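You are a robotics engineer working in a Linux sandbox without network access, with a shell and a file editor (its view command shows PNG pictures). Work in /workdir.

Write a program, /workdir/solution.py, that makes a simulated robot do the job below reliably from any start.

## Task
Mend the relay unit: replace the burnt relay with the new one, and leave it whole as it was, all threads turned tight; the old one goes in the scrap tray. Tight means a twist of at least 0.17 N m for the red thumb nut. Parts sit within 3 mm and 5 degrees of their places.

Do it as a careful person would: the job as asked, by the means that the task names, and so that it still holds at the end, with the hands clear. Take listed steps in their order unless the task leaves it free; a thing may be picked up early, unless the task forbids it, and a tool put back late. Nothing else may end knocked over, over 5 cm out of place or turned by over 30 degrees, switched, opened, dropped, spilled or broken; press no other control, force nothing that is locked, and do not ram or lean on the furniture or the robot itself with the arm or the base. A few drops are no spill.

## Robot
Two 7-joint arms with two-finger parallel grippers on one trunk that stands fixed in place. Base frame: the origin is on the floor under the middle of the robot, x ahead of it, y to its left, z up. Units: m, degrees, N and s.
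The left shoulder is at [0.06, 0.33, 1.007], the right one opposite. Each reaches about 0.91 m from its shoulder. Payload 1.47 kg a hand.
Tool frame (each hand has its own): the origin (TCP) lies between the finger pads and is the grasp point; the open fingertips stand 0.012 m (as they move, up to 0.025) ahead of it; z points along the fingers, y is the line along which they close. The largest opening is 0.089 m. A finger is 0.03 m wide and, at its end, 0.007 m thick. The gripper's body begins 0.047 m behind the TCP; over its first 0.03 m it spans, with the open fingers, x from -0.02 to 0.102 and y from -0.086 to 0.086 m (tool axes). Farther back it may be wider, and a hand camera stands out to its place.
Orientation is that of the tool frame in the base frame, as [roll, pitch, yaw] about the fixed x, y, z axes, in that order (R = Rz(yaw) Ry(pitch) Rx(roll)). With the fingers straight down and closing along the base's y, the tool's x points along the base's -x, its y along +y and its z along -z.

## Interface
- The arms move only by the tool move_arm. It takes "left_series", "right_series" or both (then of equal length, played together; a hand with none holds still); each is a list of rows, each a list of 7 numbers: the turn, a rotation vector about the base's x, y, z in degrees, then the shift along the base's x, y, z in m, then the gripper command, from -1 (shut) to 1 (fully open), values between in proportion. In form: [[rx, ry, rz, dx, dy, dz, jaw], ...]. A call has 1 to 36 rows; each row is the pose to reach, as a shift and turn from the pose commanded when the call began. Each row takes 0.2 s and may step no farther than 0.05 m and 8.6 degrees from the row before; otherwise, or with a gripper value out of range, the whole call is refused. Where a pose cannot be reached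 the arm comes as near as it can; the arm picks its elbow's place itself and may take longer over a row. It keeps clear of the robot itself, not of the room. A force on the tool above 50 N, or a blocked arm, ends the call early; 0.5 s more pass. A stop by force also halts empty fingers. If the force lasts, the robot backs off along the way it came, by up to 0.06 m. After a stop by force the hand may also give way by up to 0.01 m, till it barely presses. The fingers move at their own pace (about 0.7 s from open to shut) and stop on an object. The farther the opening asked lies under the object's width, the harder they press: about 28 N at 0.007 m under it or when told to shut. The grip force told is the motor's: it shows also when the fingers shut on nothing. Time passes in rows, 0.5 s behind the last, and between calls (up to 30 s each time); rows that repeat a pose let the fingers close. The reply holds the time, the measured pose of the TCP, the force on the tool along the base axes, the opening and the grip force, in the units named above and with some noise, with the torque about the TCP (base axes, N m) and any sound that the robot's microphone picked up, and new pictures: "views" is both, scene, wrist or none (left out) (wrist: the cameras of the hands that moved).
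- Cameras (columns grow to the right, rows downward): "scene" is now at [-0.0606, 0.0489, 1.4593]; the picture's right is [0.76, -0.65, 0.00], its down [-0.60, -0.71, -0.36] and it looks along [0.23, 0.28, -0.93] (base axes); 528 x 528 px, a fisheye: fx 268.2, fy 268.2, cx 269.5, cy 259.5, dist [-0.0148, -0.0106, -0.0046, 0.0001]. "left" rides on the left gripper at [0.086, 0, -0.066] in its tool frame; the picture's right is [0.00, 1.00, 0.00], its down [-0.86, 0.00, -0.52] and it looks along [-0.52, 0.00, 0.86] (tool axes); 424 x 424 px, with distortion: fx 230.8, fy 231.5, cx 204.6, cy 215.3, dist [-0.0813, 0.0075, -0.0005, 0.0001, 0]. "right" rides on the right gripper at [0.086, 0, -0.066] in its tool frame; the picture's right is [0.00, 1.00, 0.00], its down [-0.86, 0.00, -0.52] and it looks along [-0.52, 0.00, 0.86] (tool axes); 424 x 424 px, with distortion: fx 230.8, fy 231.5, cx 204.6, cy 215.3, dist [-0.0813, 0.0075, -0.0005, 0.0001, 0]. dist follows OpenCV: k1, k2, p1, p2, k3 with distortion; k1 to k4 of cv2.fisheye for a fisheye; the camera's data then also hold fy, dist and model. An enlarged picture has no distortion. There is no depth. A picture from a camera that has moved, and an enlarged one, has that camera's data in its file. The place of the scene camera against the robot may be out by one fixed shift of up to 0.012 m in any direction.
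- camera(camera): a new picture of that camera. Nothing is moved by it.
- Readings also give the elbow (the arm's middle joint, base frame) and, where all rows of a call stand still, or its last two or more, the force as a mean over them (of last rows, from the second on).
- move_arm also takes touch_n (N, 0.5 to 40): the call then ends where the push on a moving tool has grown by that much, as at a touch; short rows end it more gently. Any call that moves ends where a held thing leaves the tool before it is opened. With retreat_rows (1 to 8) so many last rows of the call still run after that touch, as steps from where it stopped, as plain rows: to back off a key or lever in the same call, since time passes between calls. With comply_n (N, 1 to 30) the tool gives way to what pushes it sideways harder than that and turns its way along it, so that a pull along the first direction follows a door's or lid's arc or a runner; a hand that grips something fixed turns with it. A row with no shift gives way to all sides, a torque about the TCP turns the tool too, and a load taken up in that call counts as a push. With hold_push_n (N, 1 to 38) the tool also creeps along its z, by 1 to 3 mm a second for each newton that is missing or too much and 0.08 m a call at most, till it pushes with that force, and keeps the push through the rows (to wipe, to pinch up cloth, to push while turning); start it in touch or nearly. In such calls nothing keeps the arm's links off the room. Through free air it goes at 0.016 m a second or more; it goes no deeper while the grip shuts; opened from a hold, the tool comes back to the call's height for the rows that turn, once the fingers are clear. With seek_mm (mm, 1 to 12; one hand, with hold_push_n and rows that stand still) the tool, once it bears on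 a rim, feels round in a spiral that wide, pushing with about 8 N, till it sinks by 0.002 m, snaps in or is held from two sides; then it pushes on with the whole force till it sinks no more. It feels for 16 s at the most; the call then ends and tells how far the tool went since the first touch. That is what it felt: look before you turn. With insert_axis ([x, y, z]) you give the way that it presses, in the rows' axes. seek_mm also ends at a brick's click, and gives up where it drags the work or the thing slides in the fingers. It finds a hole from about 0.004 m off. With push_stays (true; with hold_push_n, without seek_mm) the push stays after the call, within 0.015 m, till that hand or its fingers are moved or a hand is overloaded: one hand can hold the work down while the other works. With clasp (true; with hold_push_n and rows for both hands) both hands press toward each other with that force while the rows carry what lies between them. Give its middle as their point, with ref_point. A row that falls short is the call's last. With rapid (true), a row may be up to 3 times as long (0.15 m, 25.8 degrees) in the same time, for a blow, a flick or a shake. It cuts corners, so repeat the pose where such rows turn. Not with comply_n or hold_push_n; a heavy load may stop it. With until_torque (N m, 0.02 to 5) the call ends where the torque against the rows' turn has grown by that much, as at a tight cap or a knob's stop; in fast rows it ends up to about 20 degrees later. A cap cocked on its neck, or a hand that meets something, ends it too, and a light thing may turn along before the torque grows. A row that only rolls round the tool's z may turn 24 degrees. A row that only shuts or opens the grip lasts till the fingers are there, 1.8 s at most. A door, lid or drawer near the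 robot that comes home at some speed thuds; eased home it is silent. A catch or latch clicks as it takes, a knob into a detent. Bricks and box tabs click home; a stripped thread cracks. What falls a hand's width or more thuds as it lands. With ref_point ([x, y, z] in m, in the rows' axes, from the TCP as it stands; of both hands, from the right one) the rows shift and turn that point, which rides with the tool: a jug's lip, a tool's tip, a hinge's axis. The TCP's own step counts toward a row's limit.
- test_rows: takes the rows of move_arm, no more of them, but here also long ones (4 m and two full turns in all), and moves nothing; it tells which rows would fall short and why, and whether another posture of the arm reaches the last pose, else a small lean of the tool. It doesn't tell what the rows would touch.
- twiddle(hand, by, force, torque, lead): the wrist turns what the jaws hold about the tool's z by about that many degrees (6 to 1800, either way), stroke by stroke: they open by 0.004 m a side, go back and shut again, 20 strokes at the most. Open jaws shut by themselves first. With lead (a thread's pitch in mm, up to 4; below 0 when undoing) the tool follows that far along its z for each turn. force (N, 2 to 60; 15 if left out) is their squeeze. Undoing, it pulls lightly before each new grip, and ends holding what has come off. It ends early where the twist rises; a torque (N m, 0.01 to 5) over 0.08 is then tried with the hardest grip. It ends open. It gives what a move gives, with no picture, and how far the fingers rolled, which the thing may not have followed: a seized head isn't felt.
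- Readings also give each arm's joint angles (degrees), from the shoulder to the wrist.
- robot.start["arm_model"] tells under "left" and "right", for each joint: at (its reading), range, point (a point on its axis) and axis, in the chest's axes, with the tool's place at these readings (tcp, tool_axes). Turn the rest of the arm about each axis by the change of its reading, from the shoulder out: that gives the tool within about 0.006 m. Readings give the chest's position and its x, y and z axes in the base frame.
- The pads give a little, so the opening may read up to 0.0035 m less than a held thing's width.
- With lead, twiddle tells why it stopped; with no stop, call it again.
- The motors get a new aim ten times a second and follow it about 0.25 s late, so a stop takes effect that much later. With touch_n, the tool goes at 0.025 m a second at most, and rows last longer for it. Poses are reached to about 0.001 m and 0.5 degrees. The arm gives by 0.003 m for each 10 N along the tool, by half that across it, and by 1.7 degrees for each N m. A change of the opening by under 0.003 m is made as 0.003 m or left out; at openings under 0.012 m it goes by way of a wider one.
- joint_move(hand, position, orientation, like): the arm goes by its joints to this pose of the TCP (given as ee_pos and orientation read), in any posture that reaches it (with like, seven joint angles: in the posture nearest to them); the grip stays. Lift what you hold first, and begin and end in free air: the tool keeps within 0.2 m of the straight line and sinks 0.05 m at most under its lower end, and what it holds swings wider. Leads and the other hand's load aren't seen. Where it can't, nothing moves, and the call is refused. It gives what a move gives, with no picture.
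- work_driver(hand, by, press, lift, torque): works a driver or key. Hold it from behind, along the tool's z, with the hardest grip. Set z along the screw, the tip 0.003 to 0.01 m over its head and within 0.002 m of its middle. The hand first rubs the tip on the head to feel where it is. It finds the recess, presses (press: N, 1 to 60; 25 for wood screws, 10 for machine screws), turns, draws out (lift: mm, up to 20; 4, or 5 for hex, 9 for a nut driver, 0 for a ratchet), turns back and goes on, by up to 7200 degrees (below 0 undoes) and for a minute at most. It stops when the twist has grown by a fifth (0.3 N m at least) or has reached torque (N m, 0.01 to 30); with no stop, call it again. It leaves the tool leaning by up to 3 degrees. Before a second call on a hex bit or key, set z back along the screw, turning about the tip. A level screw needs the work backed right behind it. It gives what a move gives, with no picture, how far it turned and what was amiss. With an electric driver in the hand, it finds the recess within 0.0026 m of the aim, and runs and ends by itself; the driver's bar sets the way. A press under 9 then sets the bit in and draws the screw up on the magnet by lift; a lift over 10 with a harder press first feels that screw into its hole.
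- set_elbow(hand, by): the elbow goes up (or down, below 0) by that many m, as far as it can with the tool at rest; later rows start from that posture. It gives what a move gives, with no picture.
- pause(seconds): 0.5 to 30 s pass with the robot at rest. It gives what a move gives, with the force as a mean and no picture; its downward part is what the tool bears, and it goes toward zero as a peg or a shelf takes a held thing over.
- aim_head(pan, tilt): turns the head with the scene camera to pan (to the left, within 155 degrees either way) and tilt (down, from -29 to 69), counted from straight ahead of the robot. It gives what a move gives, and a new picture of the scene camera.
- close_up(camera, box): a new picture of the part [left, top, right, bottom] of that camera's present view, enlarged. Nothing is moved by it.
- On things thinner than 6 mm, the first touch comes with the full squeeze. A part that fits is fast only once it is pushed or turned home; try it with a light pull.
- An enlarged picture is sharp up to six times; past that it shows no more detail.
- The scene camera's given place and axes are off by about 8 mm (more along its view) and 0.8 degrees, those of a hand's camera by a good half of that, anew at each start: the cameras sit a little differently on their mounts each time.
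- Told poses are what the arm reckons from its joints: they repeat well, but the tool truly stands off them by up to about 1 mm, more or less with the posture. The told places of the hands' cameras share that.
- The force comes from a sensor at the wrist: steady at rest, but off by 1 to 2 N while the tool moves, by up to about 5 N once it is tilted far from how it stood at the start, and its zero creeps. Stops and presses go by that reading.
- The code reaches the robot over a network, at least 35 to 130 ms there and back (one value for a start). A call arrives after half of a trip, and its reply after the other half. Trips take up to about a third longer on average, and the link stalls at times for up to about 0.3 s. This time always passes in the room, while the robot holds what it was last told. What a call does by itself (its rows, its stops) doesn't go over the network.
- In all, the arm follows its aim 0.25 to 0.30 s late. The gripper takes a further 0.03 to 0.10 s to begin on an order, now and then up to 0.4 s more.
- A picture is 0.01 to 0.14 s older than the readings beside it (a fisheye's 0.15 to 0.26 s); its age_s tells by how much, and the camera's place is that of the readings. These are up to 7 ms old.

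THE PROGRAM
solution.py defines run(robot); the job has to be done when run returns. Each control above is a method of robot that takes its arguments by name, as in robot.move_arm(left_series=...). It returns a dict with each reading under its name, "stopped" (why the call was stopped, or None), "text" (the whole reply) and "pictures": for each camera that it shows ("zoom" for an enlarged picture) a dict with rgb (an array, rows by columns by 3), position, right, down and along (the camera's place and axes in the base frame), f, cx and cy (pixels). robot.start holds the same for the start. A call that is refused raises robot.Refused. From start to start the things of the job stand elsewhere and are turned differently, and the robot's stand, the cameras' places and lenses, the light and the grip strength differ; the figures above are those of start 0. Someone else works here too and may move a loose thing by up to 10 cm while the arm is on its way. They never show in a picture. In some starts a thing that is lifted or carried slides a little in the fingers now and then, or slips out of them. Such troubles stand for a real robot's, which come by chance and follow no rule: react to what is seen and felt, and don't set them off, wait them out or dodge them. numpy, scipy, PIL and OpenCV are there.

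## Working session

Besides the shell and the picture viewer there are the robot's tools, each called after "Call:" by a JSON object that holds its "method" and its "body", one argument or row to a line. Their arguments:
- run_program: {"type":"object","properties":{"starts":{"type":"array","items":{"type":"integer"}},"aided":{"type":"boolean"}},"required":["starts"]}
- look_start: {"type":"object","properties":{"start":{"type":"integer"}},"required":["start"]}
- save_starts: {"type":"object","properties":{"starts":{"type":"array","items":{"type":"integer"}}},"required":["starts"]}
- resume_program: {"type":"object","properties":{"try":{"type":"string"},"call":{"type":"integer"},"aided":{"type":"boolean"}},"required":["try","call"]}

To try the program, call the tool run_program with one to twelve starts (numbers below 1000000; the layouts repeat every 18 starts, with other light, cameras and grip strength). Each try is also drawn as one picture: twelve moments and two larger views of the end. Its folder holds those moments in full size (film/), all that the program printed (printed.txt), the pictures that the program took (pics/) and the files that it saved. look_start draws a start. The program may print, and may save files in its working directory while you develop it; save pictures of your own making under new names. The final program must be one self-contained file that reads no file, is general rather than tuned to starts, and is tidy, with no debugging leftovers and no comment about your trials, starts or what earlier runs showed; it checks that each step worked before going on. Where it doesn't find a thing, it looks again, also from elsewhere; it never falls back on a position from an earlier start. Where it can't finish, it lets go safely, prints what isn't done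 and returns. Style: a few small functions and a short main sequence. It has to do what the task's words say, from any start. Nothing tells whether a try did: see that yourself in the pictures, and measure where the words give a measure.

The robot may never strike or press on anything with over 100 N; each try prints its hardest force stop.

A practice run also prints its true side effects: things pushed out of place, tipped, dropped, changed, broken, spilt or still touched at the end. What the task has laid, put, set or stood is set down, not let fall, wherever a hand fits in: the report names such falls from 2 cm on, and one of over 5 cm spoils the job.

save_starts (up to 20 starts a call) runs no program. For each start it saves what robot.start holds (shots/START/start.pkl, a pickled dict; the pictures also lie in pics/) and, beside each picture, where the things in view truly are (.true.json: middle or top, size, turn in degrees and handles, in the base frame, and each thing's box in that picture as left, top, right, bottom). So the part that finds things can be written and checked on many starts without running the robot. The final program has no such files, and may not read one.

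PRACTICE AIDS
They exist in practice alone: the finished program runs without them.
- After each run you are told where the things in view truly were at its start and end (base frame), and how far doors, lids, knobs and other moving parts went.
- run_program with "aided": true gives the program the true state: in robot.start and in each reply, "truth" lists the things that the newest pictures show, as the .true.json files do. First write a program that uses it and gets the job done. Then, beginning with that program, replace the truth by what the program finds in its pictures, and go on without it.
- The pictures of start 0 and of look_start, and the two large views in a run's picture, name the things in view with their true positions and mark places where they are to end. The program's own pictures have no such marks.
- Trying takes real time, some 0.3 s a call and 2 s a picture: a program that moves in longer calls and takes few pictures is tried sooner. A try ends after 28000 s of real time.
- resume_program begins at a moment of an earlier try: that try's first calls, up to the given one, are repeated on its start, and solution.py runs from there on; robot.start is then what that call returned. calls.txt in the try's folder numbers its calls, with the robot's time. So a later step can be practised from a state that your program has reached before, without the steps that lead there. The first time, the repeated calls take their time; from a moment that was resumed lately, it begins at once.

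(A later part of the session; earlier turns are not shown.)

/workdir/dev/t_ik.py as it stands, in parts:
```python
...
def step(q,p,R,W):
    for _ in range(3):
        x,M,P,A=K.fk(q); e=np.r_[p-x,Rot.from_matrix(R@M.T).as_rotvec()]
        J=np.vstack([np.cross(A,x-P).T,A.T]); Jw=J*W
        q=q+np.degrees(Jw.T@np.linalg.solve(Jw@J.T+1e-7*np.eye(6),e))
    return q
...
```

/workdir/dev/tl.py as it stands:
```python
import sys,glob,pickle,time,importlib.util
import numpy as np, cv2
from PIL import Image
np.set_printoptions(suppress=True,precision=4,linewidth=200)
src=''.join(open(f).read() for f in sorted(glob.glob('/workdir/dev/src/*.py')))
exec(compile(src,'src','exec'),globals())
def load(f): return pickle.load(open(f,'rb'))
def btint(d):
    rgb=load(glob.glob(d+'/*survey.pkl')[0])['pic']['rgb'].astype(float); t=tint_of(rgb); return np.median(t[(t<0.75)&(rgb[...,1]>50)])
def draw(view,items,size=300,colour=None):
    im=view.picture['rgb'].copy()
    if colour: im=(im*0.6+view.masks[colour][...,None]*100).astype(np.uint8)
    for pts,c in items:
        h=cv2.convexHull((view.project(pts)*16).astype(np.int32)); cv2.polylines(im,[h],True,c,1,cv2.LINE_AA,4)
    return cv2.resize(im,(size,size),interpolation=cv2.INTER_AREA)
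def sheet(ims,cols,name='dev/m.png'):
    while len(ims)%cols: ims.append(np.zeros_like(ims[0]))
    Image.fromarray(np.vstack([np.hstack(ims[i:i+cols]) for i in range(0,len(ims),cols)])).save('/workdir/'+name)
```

```bash
cd /workdir && cat dev/t_col.py; ls runs/008_start15/*.jpg | xargs -n1 basename | tr '\n' ' '; ls runs/008_start3/*.jpg | xargs -n1 basename | tr '\n' ' '
```

```text
from tl import *
import collections
S=collections.defaultdict(list)
for f in sorted(glob.glob('runs/008_*/0*.pkl')):
    D=load(f); a=D['arms']['left']
    if np.linalg.norm(D['pic']['position']-a['pos'])>0.12 or not a['mount'].any(): continue
    v=View(D['pic'],a['mount']); rgb=cv2.GaussianBlur(D['pic']['rgb'].astype(np.float32),(0,0),0.9)
    for t in D['truth']:
        n=t['name']
        if n not in('relay','burnt relay','clear relay cover') or 'centre' not in t or t['centre'][2]>0.77 or t['centre'][2]<0.7: continue
        if 'hand' in f or 'pick' in f: continue
        c=np.array(t['centre']); pts=c+filled(box(.016,.016,-0.004,0.008),0.003) if n!='clear relay cover' else c+filled(box(.03,.12,0,0),0.006)
        px=v.project(pts); 
        if px.min()<0 or px.max()>rgb.shape[0]-1: continue
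        col=np.stack([sample(rgb[...,k],px) for k in range(3)],-1); hsv=cv2.cvtColor(col[None].astype(np.float32),cv2.COLOR_RGB2HSV)[0]
        if n=='clear relay cover':
            T=tint_of(rgb); ring=np.concatenate([sample(T,v.project(c+filled(box(.01,.12,-.023,-.023),0.006)+s*0.06*X)) for s in (-1,)])
            S[n].append((f[9:],np.percentile(tint_of(col)-a['tint'],[10,50,90]).round(2),np.percentile(ring-a['tint'],[10,50,90]).round(2)))
        else: S[n].append((f[9:],*[np.percentile(x,[15,50,85]).round(2) for x in (hsv[:,0].round(),hsv[:,1],hsv[:,2].round(),(col[:,0]-col[:,2]).round())]))
for n,l in S.items():
    print(n)
    for x in l[::max(1,len(l)//14)]: print('  ',*x)
0007_find_nuts.jpg 0008_sight_nut.jpg 0009_sight_nut.jpg 0011_sight_nut.jpg 0013_sight_nut.jpg 0015_sight_nut.jpg 0017_sight_nut.jpg 0019_sight_nut.jpg 0025_lookouts.jpg 0027_inspect.jpg 0029_pick.jpg 0042_lookouts.jpg 0044_inspect.jpg 0046_inspect.jpg 0048_pick.jpg 0059_lookouts.jpg 0061_inspect.jpg 0063_lookouts.jpg 0065_nut_rise.jpg 0073_nut_rise.jpg 0080_nut_rise.jpg 0095_lookouts.jpg 0097_nut_rise.jpg 0105_nut_rise.jpg 0113_nut_rise.jpg 0126_lookouts.jpg 0140_view_sockets.jpg 0142_lookouts.jpg 0144_inspect.jpg 0146_inspect.jpg 0155_scrap_old_relay.jpg 0162_lookouts.jpg 0164_inspect.jpg 0166_pick.jpg 0178_lookouts.jpg 0180_inspect.jpg 0182_pick.jpg 0187_lookouts.jpg 0189_inspect.jpg 0191_pick.jpg 0197_look_in_hand.jpg 0213_lookouts.jpg 0215_inspect.jpg 0217_inspect.jpg 0219_pick.jpg 0225_look_in_hand.jpg 0242_nut_rise.jpg 0244_lookouts.jpg 0246_inspect.jpg 0248_pick.jpg 0254_look_in_hand.jpg 0256_look_in_hand.jpg 0269_nut_rise.jpg 0276_nut_rise.jpg 0282_nut_rise.jpg 0289_nut_rise.jpg 0291_nut_rise.jpg 0293_lookouts.jpg 0295_inspect.jpg 0297_pick.jpg 0307_nut_rise.jpg 0309_lookouts.jpg 0311_inspect.jpg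 0317_pick.jpg 0326_nut_rise.jpg 0328_lookouts.jpg 0330_inspect.jpg 0332_inspect.jpg 0335_pick.jpg 0343_nut_rise.jpg 0345_lookouts.jpg 0347_inspect.jpg 0349_pick.jpg 0356_nut_rise.jpg 0358_lookouts.jpg 0360_inspect.jpg 0362_pick.jpg 0006_find_nuts.jpg 0007_sight_nut.jpg 0008_sight_nut.jpg 0010_sight_nut.jpg 0012_sight_nut.jpg 0014_sight_nut.jpg 0016_sight_nut.jpg 0018_sight_nut.jpg 0024_lookouts.jpg 0026_inspect.jpg 0028_pick.jpg 0039_lookouts.jpg 0041_inspect.jpg 0043_lookouts.jpg 0045_nut_rise.jpg 0053_nut_rise.jpg 0061_nut_rise.jpg 0076_lookouts.jpg 0078_nut_rise.jpg 0086_nut_rise.jpg 0094_nut_rise.jpg 0107_lookouts.jpg 0121_view_sockets.jpg 0123_lookouts.jpg 0125_inspect.jpg 0127_inspect.jpg 0136_scrap_old_relay.jpg 0143_lookouts.jpg 0145_inspect.jpg 0147_pick.jpg 0153_look_in_hand.jpg 0169_lookouts.jpg 0171_inspect.jpg 0173_inspect.jpg 0176_pick.jpg 0187_lookouts.jpg 0189_inspect.jpg 0191_inspect.jpg 0197_pick.jpg 0203_lookouts.jpg 0205_inspect.jpg 0207_inspect.jpg 0209_pick.jpg 0222_lookouts.jpg 0224_lookouts.jpg 0226_lookouts.jpg 0228_lookouts.jpg 0231_lookouts.jpg 0233_lookouts.jpg 0235_lookouts.jpg 0237_lookouts.jpg 0240_lookouts.jpg 0242_lookouts.jpg 0244_lookouts.jpg 0246_lookouts.jpg 
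```

```bash
cd /workdir && mkdir -p dev/v1 && cp dev/src/*.py dev/v1/ && cat > dev/src/a_see.py <<'E'
"""Mend the relay unit: nuts off, cover off, swap the relay, cover on, nuts tight.

Places are in metres in the base frame, angles in degrees. A hand's attitude is (yaw, tilt, roll):
at (0, 0, 0) its fingers point down and close along y, and its camera is on the robot's side.
"""
import itertools
from collections import namedtuple

import cv2
import numpy as np
from scipy import ndimage, optimize
from scipy.spatial import ConvexHull
from scipy.spatial.transform import Rotation

X, Y, Z = np.eye(3)
BENCH = 0.74                # rough height of the bench; the true one is found by touch
STUD_SPACING = 0.134
SOCKET_SPACING = 0.042
NUT_LEVEL = 0.074           # heights over the bench on the whole unit: the parts' middles, and their tops
COVER_LEVEL, COVER_TOP = 0.0435, 0.067
RELAY_LEVEL, RELAY_TOP = 0.0475, 0.06
THREAD_LENGTH = 0.005
PITCH_MM = 0.8
TIGHT = 0.25                # N m
WIDEST = 0.0889
FINGERTIP = 0.0245          # ahead of the TCP when shut
WORK_YAW = 90               # the fingers close across the unit
NUT_YAW = 75
TIP_YAW, TIP_TILT = 115, 65     # the attitude in which the hand leaves a thing that it has stood up
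LOOKOUTS = [(-0.12, 0.05, 0.35, 0), (0, -0.08, 0.28, 60), (0.02, 0.15, 0.28, 110)]      # from the unit, and yaw

Pose = namedtuple('Pose', 'pos rot')
Grasp = namedtuple('Grasp', 'arm offset attitude opening')


class Trouble(Exception):
    """A step went wrong; another try may put it right."""


# ---------------------------------------------------------------- shapes

def turn(yaw, tilt=0, roll=0):
    return Rotation.from_euler('ZYX', [yaw, tilt, roll], degrees=True)


def heading(vector):
    return np.degrees(np.arctan2(vector[1], vector[0]))


def wrapped(angle):
    return (angle + 180) % 360 - 180


def tipped(pose):
    """The angle between a thing's top and straight up."""
    return np.degrees(np.arccos(np.clip(pose.rot.apply(Z)[2], -1, 1)))


def yaw_of(pose):
    """The heading of a thing's x axis; if it lies tipped, that of its top."""
    return heading(pose.rot.apply(Z if 20 < tipped(pose) < 160 else X))


def apart(a, b):
    return np.linalg.norm((a - b)[:2])


def at_height(point, z):
    return np.array([point[0], point[1], z])


def placed(points, pose):
    return pose.rot.apply(points) + pose.pos


def local(points, pose):
    return pose.rot.inv().apply(points - pose.pos)


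def box(length, width, low, high):
    return np.array(list(itertools.product((-length / 2, length / 2), (-width / 2, width / 2), (low, high))))


def cylinder(radius, low, high):
    return np.array([[radius * np.cos(a), radius * np.sin(a), z]
                     for a in np.linspace(0, 2 * np.pi, 20, endpoint=False) for z in (low, high)])


def grown(corners, margin):
    return (corners[:, None] + cylinder(margin, 0, 0)[::4]).reshape(-1, 3)


def filled(corners, spacing=0.006):
    """A grid of points that fills the box round the corners."""
    axes = [np.linspace(a, b, int(np.ceil((b - a) / spacing)) + 1) for a, b in zip(corners.min(0), corners.max(0))]
    return np.array(list(itertools.product(*axes)))


class Kind:
    """A kind of thing, in its own frame: z is up when it is fitted, and the fingers close along y.

    corners: its convex coloured part; foot: the colour and points of what stands out under that;
    body: the corners of all of it; rests: the ways it can lie, as (tilt, roll, height of its middle);
    grip: how far over its middle the TCP holds it; lines: the directions along which it is well held.
    """

    def __init__(self, name, colour, corners, rests, grip=0, lines=(Y,), body=None, foot=None):
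        self.name, self.colour, self.corners, self.rests, self.grip = name, colour, corners, rests, grip
        self.lines, self.foot = np.array(lines), foot
        self.body = corners if body is None else body
        self.width, self.radius = np.ptp(self.body[:, 1]), np.linalg.norm(self.body, axis=1).max()
        self.hull = ConvexHull(corners)
        self.coloured = (self.hull.equations[:, 2] > -0.9) | (foot is None or foot[0] == colour)

    def outline(self, view, pose):
        """Pixels of the edges round the coloured faces in view: start, end, and a point on the inner side."""
        shown = (self.hull.equations @ np.append(local(view.eye, pose), 1) > 0) & self.coloured
        face, corner = np.nonzero(shown[:, None] & ~shown[self.hull.neighbors])
        pixels = view.project(placed(self.corners, pose))
        return [pixels[self.hull.simplices[face, (corner + k) % 3]] for k in (1, 2, 0)]

    def askew(self, direction):
        """How badly it is held along a direction, in degrees; by its two ends counts as 20."""
        along_lines, along_z = np.degrees(np.arccos(np.clip([np.abs(self.lines @ direction).max(), abs(direction[2])], 0, 1)))
        return min(along_lines, along_z + 20)


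def relay(name, colour):
    return Kind(name, colour, box(0.0274, 0.0274, -0.0112, 0.0124), [(0, 0, 0.0245), (90, 0, 0.014), (180, 0, 0.0125)],
                0.0175, (X, Y), box(0.028, 0.028, -0.0245, 0.0125),
                ('yellow', filled(box(0.014, 0.014, -0.023, -0.015), 0.003)))


NEW, BURNT = relay('new relay', 'orange'), relay('burnt relay', 'sooty')
KEY_BAR = filled(box(0.01, 0.002, 0.0125, 0.0125), 0.001) - 0.0087 * Y
NUT_HEAD = cylinder(0.0121, -0.002, 0.007)
NUT = Kind('nut', 'red', NUT_HEAD, [(0, 0, 0.007), (40, 0, 0.0092), (90, 0, 0.012), (180, 0, 0.007)], 0.0215,
           cylinder(1, 0, 0), np.vstack([NUT_HEAD, cylinder(0.006, -0.007, -0.007)]),
           ('red', cylinder(0.0045, -0.006, -0.004)))
COVER = Kind('cover', 'clear', box(0.156, 0.052, -0.0235, 0.0235), [(0, 0, 0.0235), (0, 90, 0.026)], 0.0245)
TRAY = Kind('tray', 'yellow', box(0.107, 0.087, -0.011, 0.011), [(0, 0, 0.011)])


# ---------------------------------------------------------------- seeing

def tint_of(rgb):
    return 2 * (rgb[..., 0] + 1.0) / (rgb[..., 1] + 2.0 + rgb[..., 2])


def colour_masks(rgb, bench_tint):
    """Images from 0 to 1. The clear cover shows only by making the teal bench less teal."""
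    rgb = cv2.GaussianBlur(rgb.astype(np.float32), (0, 0), 0.9)
    hue, saturation, value = np.moveaxis(cv2.cvtColor(rgb, cv2.COLOR_RGB2HSV), 2, 0)
    hue = (hue + 90) % 360 - 90
    tint, warmth = tint_of(rgb) - bench_tint, rgb[..., 0] - rgb[..., 2]
    masks = {'red': (hue > -25) & (hue < 13) & (saturation > 0.35) & (warmth > 25),
             'orange': (hue > 14) & (hue < 40) & (saturation > 0.4) & (warmth > 50),
             'yellow': (hue > 40) & (hue < 80) & (saturation > 0.35),
             'sooty': (hue > -30) & (hue < 42) & (saturation > 0.1) & (warmth > 6) & (warmth < 45) & (value < 110),
             'teal': (hue > 140) & (hue < 215) & (tint < 0.06),
             'pale': (tint > 0.2) & (saturation < 0.3) & (value > 75),
             'film': (tint > 0.06) & (tint < 0.24) & (value > 50),
             'clear': np.clip((tint + 0.02) / 0.17, 0, 1),
             'bright': value / 255}
    return {name: mask.astype(np.float32) for name, mask in masks.items()}


def sample(image, pixels):
    return ndimage.map_coordinates(image, [pixels[..., 1], pixels[..., 0]], order=1, mode='nearest')


def opened(mask, span):
    return cv2.morphologyEx(np.uint8(mask > 0.5), cv2.MORPH_OPEN, np.ones((span, span))) > 0


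def paint(image, pixels, value):
    return cv2.fillConvexPoly(image, cv2.convexHull(np.int32(np.round(pixels))), float(value))


class View:
    """A picture's camera, corrected by the measured error of its mount, and the picture's colour masks."""

    def __init__(self, picture, mount, masks=None):
        self.picture, self.masks = picture, masks
        told = np.array([picture['right'], picture['down'], picture['along']])
        self.axes = Rotation.from_rotvec(mount[:3]).as_matrix() @ told
        self.eye = picture['position'] + mount[3:] @ told
        self.focal = picture['f']
        self.centre = np.array([picture['cx'], picture['cy']])

    def project(self, points):
        seen = (points - self.eye) @ self.axes.T
        return self.centre + self.focal * seen[..., :2] / np.maximum(seen[..., 2:], 0.01)

    def onto(self, pixels, z):
        rays = (pixels - self.centre) / self.focal @ self.axes[:2] + self.axes[2]
        return self.eye + rays * (z - self.eye[2]) / np.minimum(rays[..., 2:], -0.01)

    def behind(self, points, z):
        """The places at a height that lie in line with the points."""
        return self.onto(self.project(points), z)

    def scale(self, point):
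        """Pixels per metre at a point."""
        return self.focal / max((point - self.eye) @ self.axes[2], 0.01)

    def read(self, colour, points):
        return sample(self.masks[colour], self.project(points))


def outline_match(image, outline, reach):
    """How much more the image holds just inside an outline than just outside it, from -1 to 1."""
    start, end, inner = outline
    lengths = np.linalg.norm(end - start, axis=1) + 1e-9
    normals = (end - start)[:, ::-1] * [1, -1] / lengths[:, None]
    inward = reach * normals * np.sign(np.sum(normals * (inner - start), axis=1))[:, None]
    points = start + (end - start) * np.linspace(0.04, 0.96, 12)[:, None, None]
    inside, outside = sample(image, np.array([points + inward, points - inward]))
    return (inside - outside).mean(axis=0) @ lengths / (lengths.sum() + 1e-9)


def matcher(kind, views, point, reach):
    """A function that rates a pose near the point by its outline in the views, blurred by reach."""
    pixels = [max(reach * view.scale(point), 1.5) for view in views]
    images = [cv2.GaussianBlur(view.masks[kind.colour], (0, 0), 0.6 * size) for view, size in zip(views, pixels)]
    return lambda pose: np.mean([outline_match(image, kind.outline(view, pose), size)
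                                 for view, image, size in zip(views, images, pixels)])


def fit(kind, views, pose, shifts, turns=(), reaches=(0.004, 0.002, 0.001)):
    """Shift and turn a pose along the given axes till the thing's outline lies on the pictures'."""
    shifts, turns = np.reshape(shifts, (-1, 3)), np.reshape(turns, (-1, 3))

    def moved(step):
        return Pose(pose.pos + step[:len(shifts)] @ shifts,
                    Rotation.from_rotvec(step[len(shifts):] @ turns / kind.radius) * pose.rot)

    for reach in reaches:
        match = matcher(kind, views, pose.pos, reach)
        simplex = reach * np.eye(len(shifts) + len(turns) + 1)[:, 1:]
        best = optimize.minimize(lambda step: -match(moved(step)), simplex[0], method='Nelder-Mead',
                                 options={'initial_simplex': simplex, 'xatol': reach / 30, 'fatol': 1, 'maxfev': 200})
        pose = moved(best.x)
    return pose, -best.fun


def blobs(kind, view, level, allowed=1):
    """Places at that height where the picture has a patch of the kind's colour and about its size."""
    size = np.sort(np.ptp(kind.body, axis=0))
    span = int(np.clip(0.25 * size[0] * view.scale(view.onto(view.centre, level)), 2, 15))
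    mask = opened(view.masks['film' if kind is COVER else kind.colour] * allowed, span)
    _, _, stats, middles = cv2.connectedComponentsWithStats(np.uint8(mask))
    points = view.onto(middles[1:], level)
    shares = [area / (size[1] * size[2] * view.scale(p) ** 2) for area, p in zip(stats[1:, cv2.CC_STAT_AREA], points)]
    return [point for point, share in zip(points, shares) if 0.15 < share < 4]


def centred(kind, view, point, pose):
    """The pose, shifted at its height so that its outline lies round the point in the picture."""
    start, end, _ = kind.outline(view, pose)
    if len(start) == 0:
        return pose
    middle = np.average((start + end) / 2, axis=0, weights=np.linalg.norm(end - start, axis=1))
    return Pose(view.onto(view.project(pose.pos) + view.project(point) - middle, pose.pos[2]), pose.rot)


def foot_bonus(kind, views, pose):
    """A part's body looks alike from several sides; its blades or its collar tell how it lies."""
    if kind.foot is None:
        return 0
    colour, points = kind.foot[0], placed(kind.foot[1], pose)
    return np.mean([0.4 * view.read(colour, points) - 0.2 * view.read('teal', points) for view in views])


def best_pose(kind, views, point, floor=None):
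    """The pose of a thing seen at the point, and how well it fits: resting on a floor, or else in any way."""
    reach = np.clip(kind.radius / 8, 0.004, 0.008)
    match, results = matcher(kind, views, point, reach), []
    for tilt, roll, height in kind.rests:
        pos = point if floor is None else views[0].behind(point, floor + height)
        for side in (0, 90, 180, 270) if tilt % 180 else (0, 90):
            guesses = [centred(kind, views[0], point, Pose(pos, turn(side + yaw, tilt, roll))) for yaw in range(0, 90, 10)]
            freedom = ([X, Y, Z], [X, Y, Z]) if floor is None else ([X, Y], [Z])
            pose, score = fit(kind, views, max(guesses, key=match), *freedom, (reach, 0.002, 0.001))
            results.append((score + foot_bonus(kind, views, pose), score, pose))
    _, score, pose = max(results, key=lambda result: result[0])
    return (keyed(views[0], pose) if kind is NEW and tipped(pose) < 20 else pose), score


def keyed(view, pose):
    """An upright relay's pose, turned by the dark bar on its top that shows which way it plugs in."""
    poses = [Pose(pose.pos, pose.rot * turn(yaw)) for yaw in (0, 90, 180, 270)]
    return min(poses, key=lambda turned: view.read('bright', placed(KEY_BAR, turned)).mean())
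E
cat > dev/src/b_arm.py <<'E'


# ---------------------------------------------------------------- moving

class Arm:
    """One arm with its hand and camera.

    pose: as measured; pos and attitude: as commanded; load: the kind it holds; held: its pose in the hand.
    """

    DOWN = Rotation.from_euler('y', 180, degrees=True)

    def __init__(self, robot, side):
        self.robot, self.side = robot, side
        self.sign = 1 if side == 'left' else -1
        self.shoulder = np.array([0.06, 0.33 * self.sign, 1.007])
        self.opening, self.load, self.held = WIDEST, None, None
        self.mount, self.bench_tint = np.zeros(6), 0.6
        self.note(robot.start)
        self.first_pose, self.first_view = self.pose, View(robot.start['pictures'][side], self.mount)

    def note(self, reply, aim=None):
        """Take in the readings after a call that was to end at the aim; returns why it stopped, or ''."""
        rot = Rotation.from_euler('xyz', reply[self.side + '_orientation'], degrees=True) * self.DOWN
        self.pose, self.gap = Pose(np.array(reply[self.side + '_ee_pos']), rot), reply[self.side + '_finger_gap']
        stopped = reply['stopped'] or ''
        off = 0 if stopped or aim is None else np.linalg.norm(aim.pos - self.pose.pos)
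        self.pos, rot = aim if 0 < off < 0.004 else self.pose
        self.attitude = rot.as_euler('ZYX', degrees=True)
        wound = heading(self.pos - self.shoulder) + self.sign * (reply[self.side + '_joint angles'][6] + 180)
        self.attitude[0] = wound + wrapped(self.attitude[0] - wound)
        if self.load and (self.gap < 0.004 or 'left the tool' in stopped):
            name, self.load = self.load.name, None
            raise Trouble(f'the {name} slipped out of the fingers')
        if off > 0.015:
            raise Trouble(f'the {self.side} arm fell short')
        return stopped

    def play(self, rows, **options):
        """One call through rows of (x, y, z, yaw, tilt, roll)."""
        jaw, back = 2 * min(self.opening / WIDEST, 1) - 1, turn(*self.attitude).inv()
        series = [[*(turn(*row[3:]) * back).as_rotvec(degrees=True), *(row[:3] - self.pos), jaw] for row in rows]
        reply = self.robot.move_arm(**{self.side + '_series': np.array(series).tolist()}, **options)
        return self.note(reply, None if 'hold_push_n' in options else Pose(rows[-1][:3], turn(*rows[-1][3:])))

    def stay(self, rows=1, **options):
        return self.play([np.append(self.pos, self.attitude)] * rows, **options)

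    def follow(self, route, step=0.03, **options):
        """Go through waypoints (x, y, z, yaw, tilt, roll) in rows no longer than step."""
        route = np.vstack([np.append(self.pos, self.attitude), route])
        legs = np.diff(route, axis=0)
        costs = np.maximum(np.linalg.norm(legs[:, :3], axis=1) / step, np.abs(legs[:, 3:]).sum(axis=1) / 7.5)
        marks = np.append(0, np.cumsum(costs + 1e-6))
        stops = np.linspace(0, marks[-1], int(np.ceil(marks[-1])) + 1)[1:]
        rows = np.transpose([np.interp(stops, marks, column) for column in route.T])
        most = 22 if np.ptp(route[:, 3]) > 160 else 36
        for part in np.array_split(rows, -(-len(rows) // most)):
            stopped = self.play(part, **options)
            if stopped and not options:
                raise Trouble(f'the {self.side} arm was stopped: {stopped}')
            if stopped:
                return stopped
        return ''

    def go(self, pos, attitude=None, **options):
        return self.follow([np.append(pos, self.attitude if attitude is None else attitude)], **options)

    def swing(self, pos, yaw):
        """Go by the joints to a posture with the elbow straight over the arm, away from the walls."""
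        if abs(self.gap - self.opening) > 0.003:
            self.stay()
        bearing = self.sign * heading(pos - self.shoulder)
        like = [-bearing, 10, 0, 110, 0, 60, self.sign * yaw - bearing - 180]
        reply = self.robot.joint_move(hand=self.side, position=pos.tolist(), orientation=[180, 0, yaw - 180],
                                      like=np.array(like).tolist())
        if self.note(reply, Pose(pos, turn(yaw))):
            raise Trouble(f'the {self.side} arm was stopped')

    def feel(self, z, force=2.5, step=0.001):
        """Go straight up or down to that height; true if something stopped the hand before."""
        return bool(self.go(at_height(self.pos, z), step=step, touch_n=force))

    def jaws(self, opening):
        self.opening, self.load = opening, None
        self.stay()

    def grip(self, kind, pose):
        self.jaws(0)
        if self.gap < 0.004:
            raise Trouble(f'the fingers missed the {kind.name}')
        self.load, self.held = kind, Pose(local(pose.pos, self.pose) * [1, 0, 1], self.pose.rot.inv() * pose.rot)

    def release(self):
        self.jaws(max(self.gap + 0.012, self.opening))
        self.go(self.pos + 0.035 * Z)

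    def look(self, point=None, size=0.04):
        """An undistorted picture: the whole view, or the part within size of a point."""
        first = self.first_view
        frame = np.array(first.picture['rgb'].shape[1::-1])
        middle, half = frame / 2, frame.min() / 2
        if point is not None:
            point = placed(local(point, self.pose), self.first_pose)
            off = first.project(point) - first.centre
            off *= 1 + first.picture['dist'][0] * min(off @ off / first.focal ** 2, 2)
            half = np.clip(size * first.scale(point), 36, half)
            middle = np.clip(first.centre + off, half, frame - half)
        corners = np.append(middle - half, middle + half).astype(int).tolist()
        picture = self.robot.close_up(camera=self.side, box=corners)['pictures']['zoom']
        return View(picture, self.mount, colour_masks(picture['rgb'], self.bench_tint))

    def overreach(self, pos, attitude):
        """By how much a pose lies beyond the arm's easy reach."""
        wrist = pos + 0.247 * turn(*attitude).apply(Z) - self.shoulder
        return np.hypot(np.hypot(*wrist[:2]) - 0.076, wrist[2]) - 0.635

    def within_reach(self, pos, attitude=(0, 0, 0)):
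        inward = (self.shoulder - pos) * [1, 1, 0]
        while self.overreach(pos, attitude) > -0.01:
            pos = pos + 0.01 * inward
        return pos

    def wound(self, pos, yaw):
        """The yaw within the wrist's one turn, and how far it is from the wrist's stop."""
        stop = heading(pos - self.shoulder)
        angle = self.sign * (yaw - stop) % 360
        return stop + self.sign * angle, min(angle, 360 - angle)

    def shape(self, opening):
        """Points on the underside of the hand, the wrist and the load, from the TCP."""
        slabs = [box(0.032, opening + 0.016, -0.0255, -0.0255), box(0.032, opening + 0.03, -0.008, -0.008),
                 box(0.034, opening + 0.08, 0.02, 0.02), box(0.122, 0.04, 0.047, 0.047) - 0.041 * X,
                 box(0.07, 0.1, 0.07, 0.07), box(0.11, 0.11, 0.11, 0.11) + 0.01 * X, box(0.1, 0.1, 0.2, 0.2)]
        points = [filled(slab) for slab in slabs]
        if self.load:
            points.append(placed(filled(self.load.body, 0.01), self.held))
        return np.vstack(points)
E
```

```text
(no output)
```

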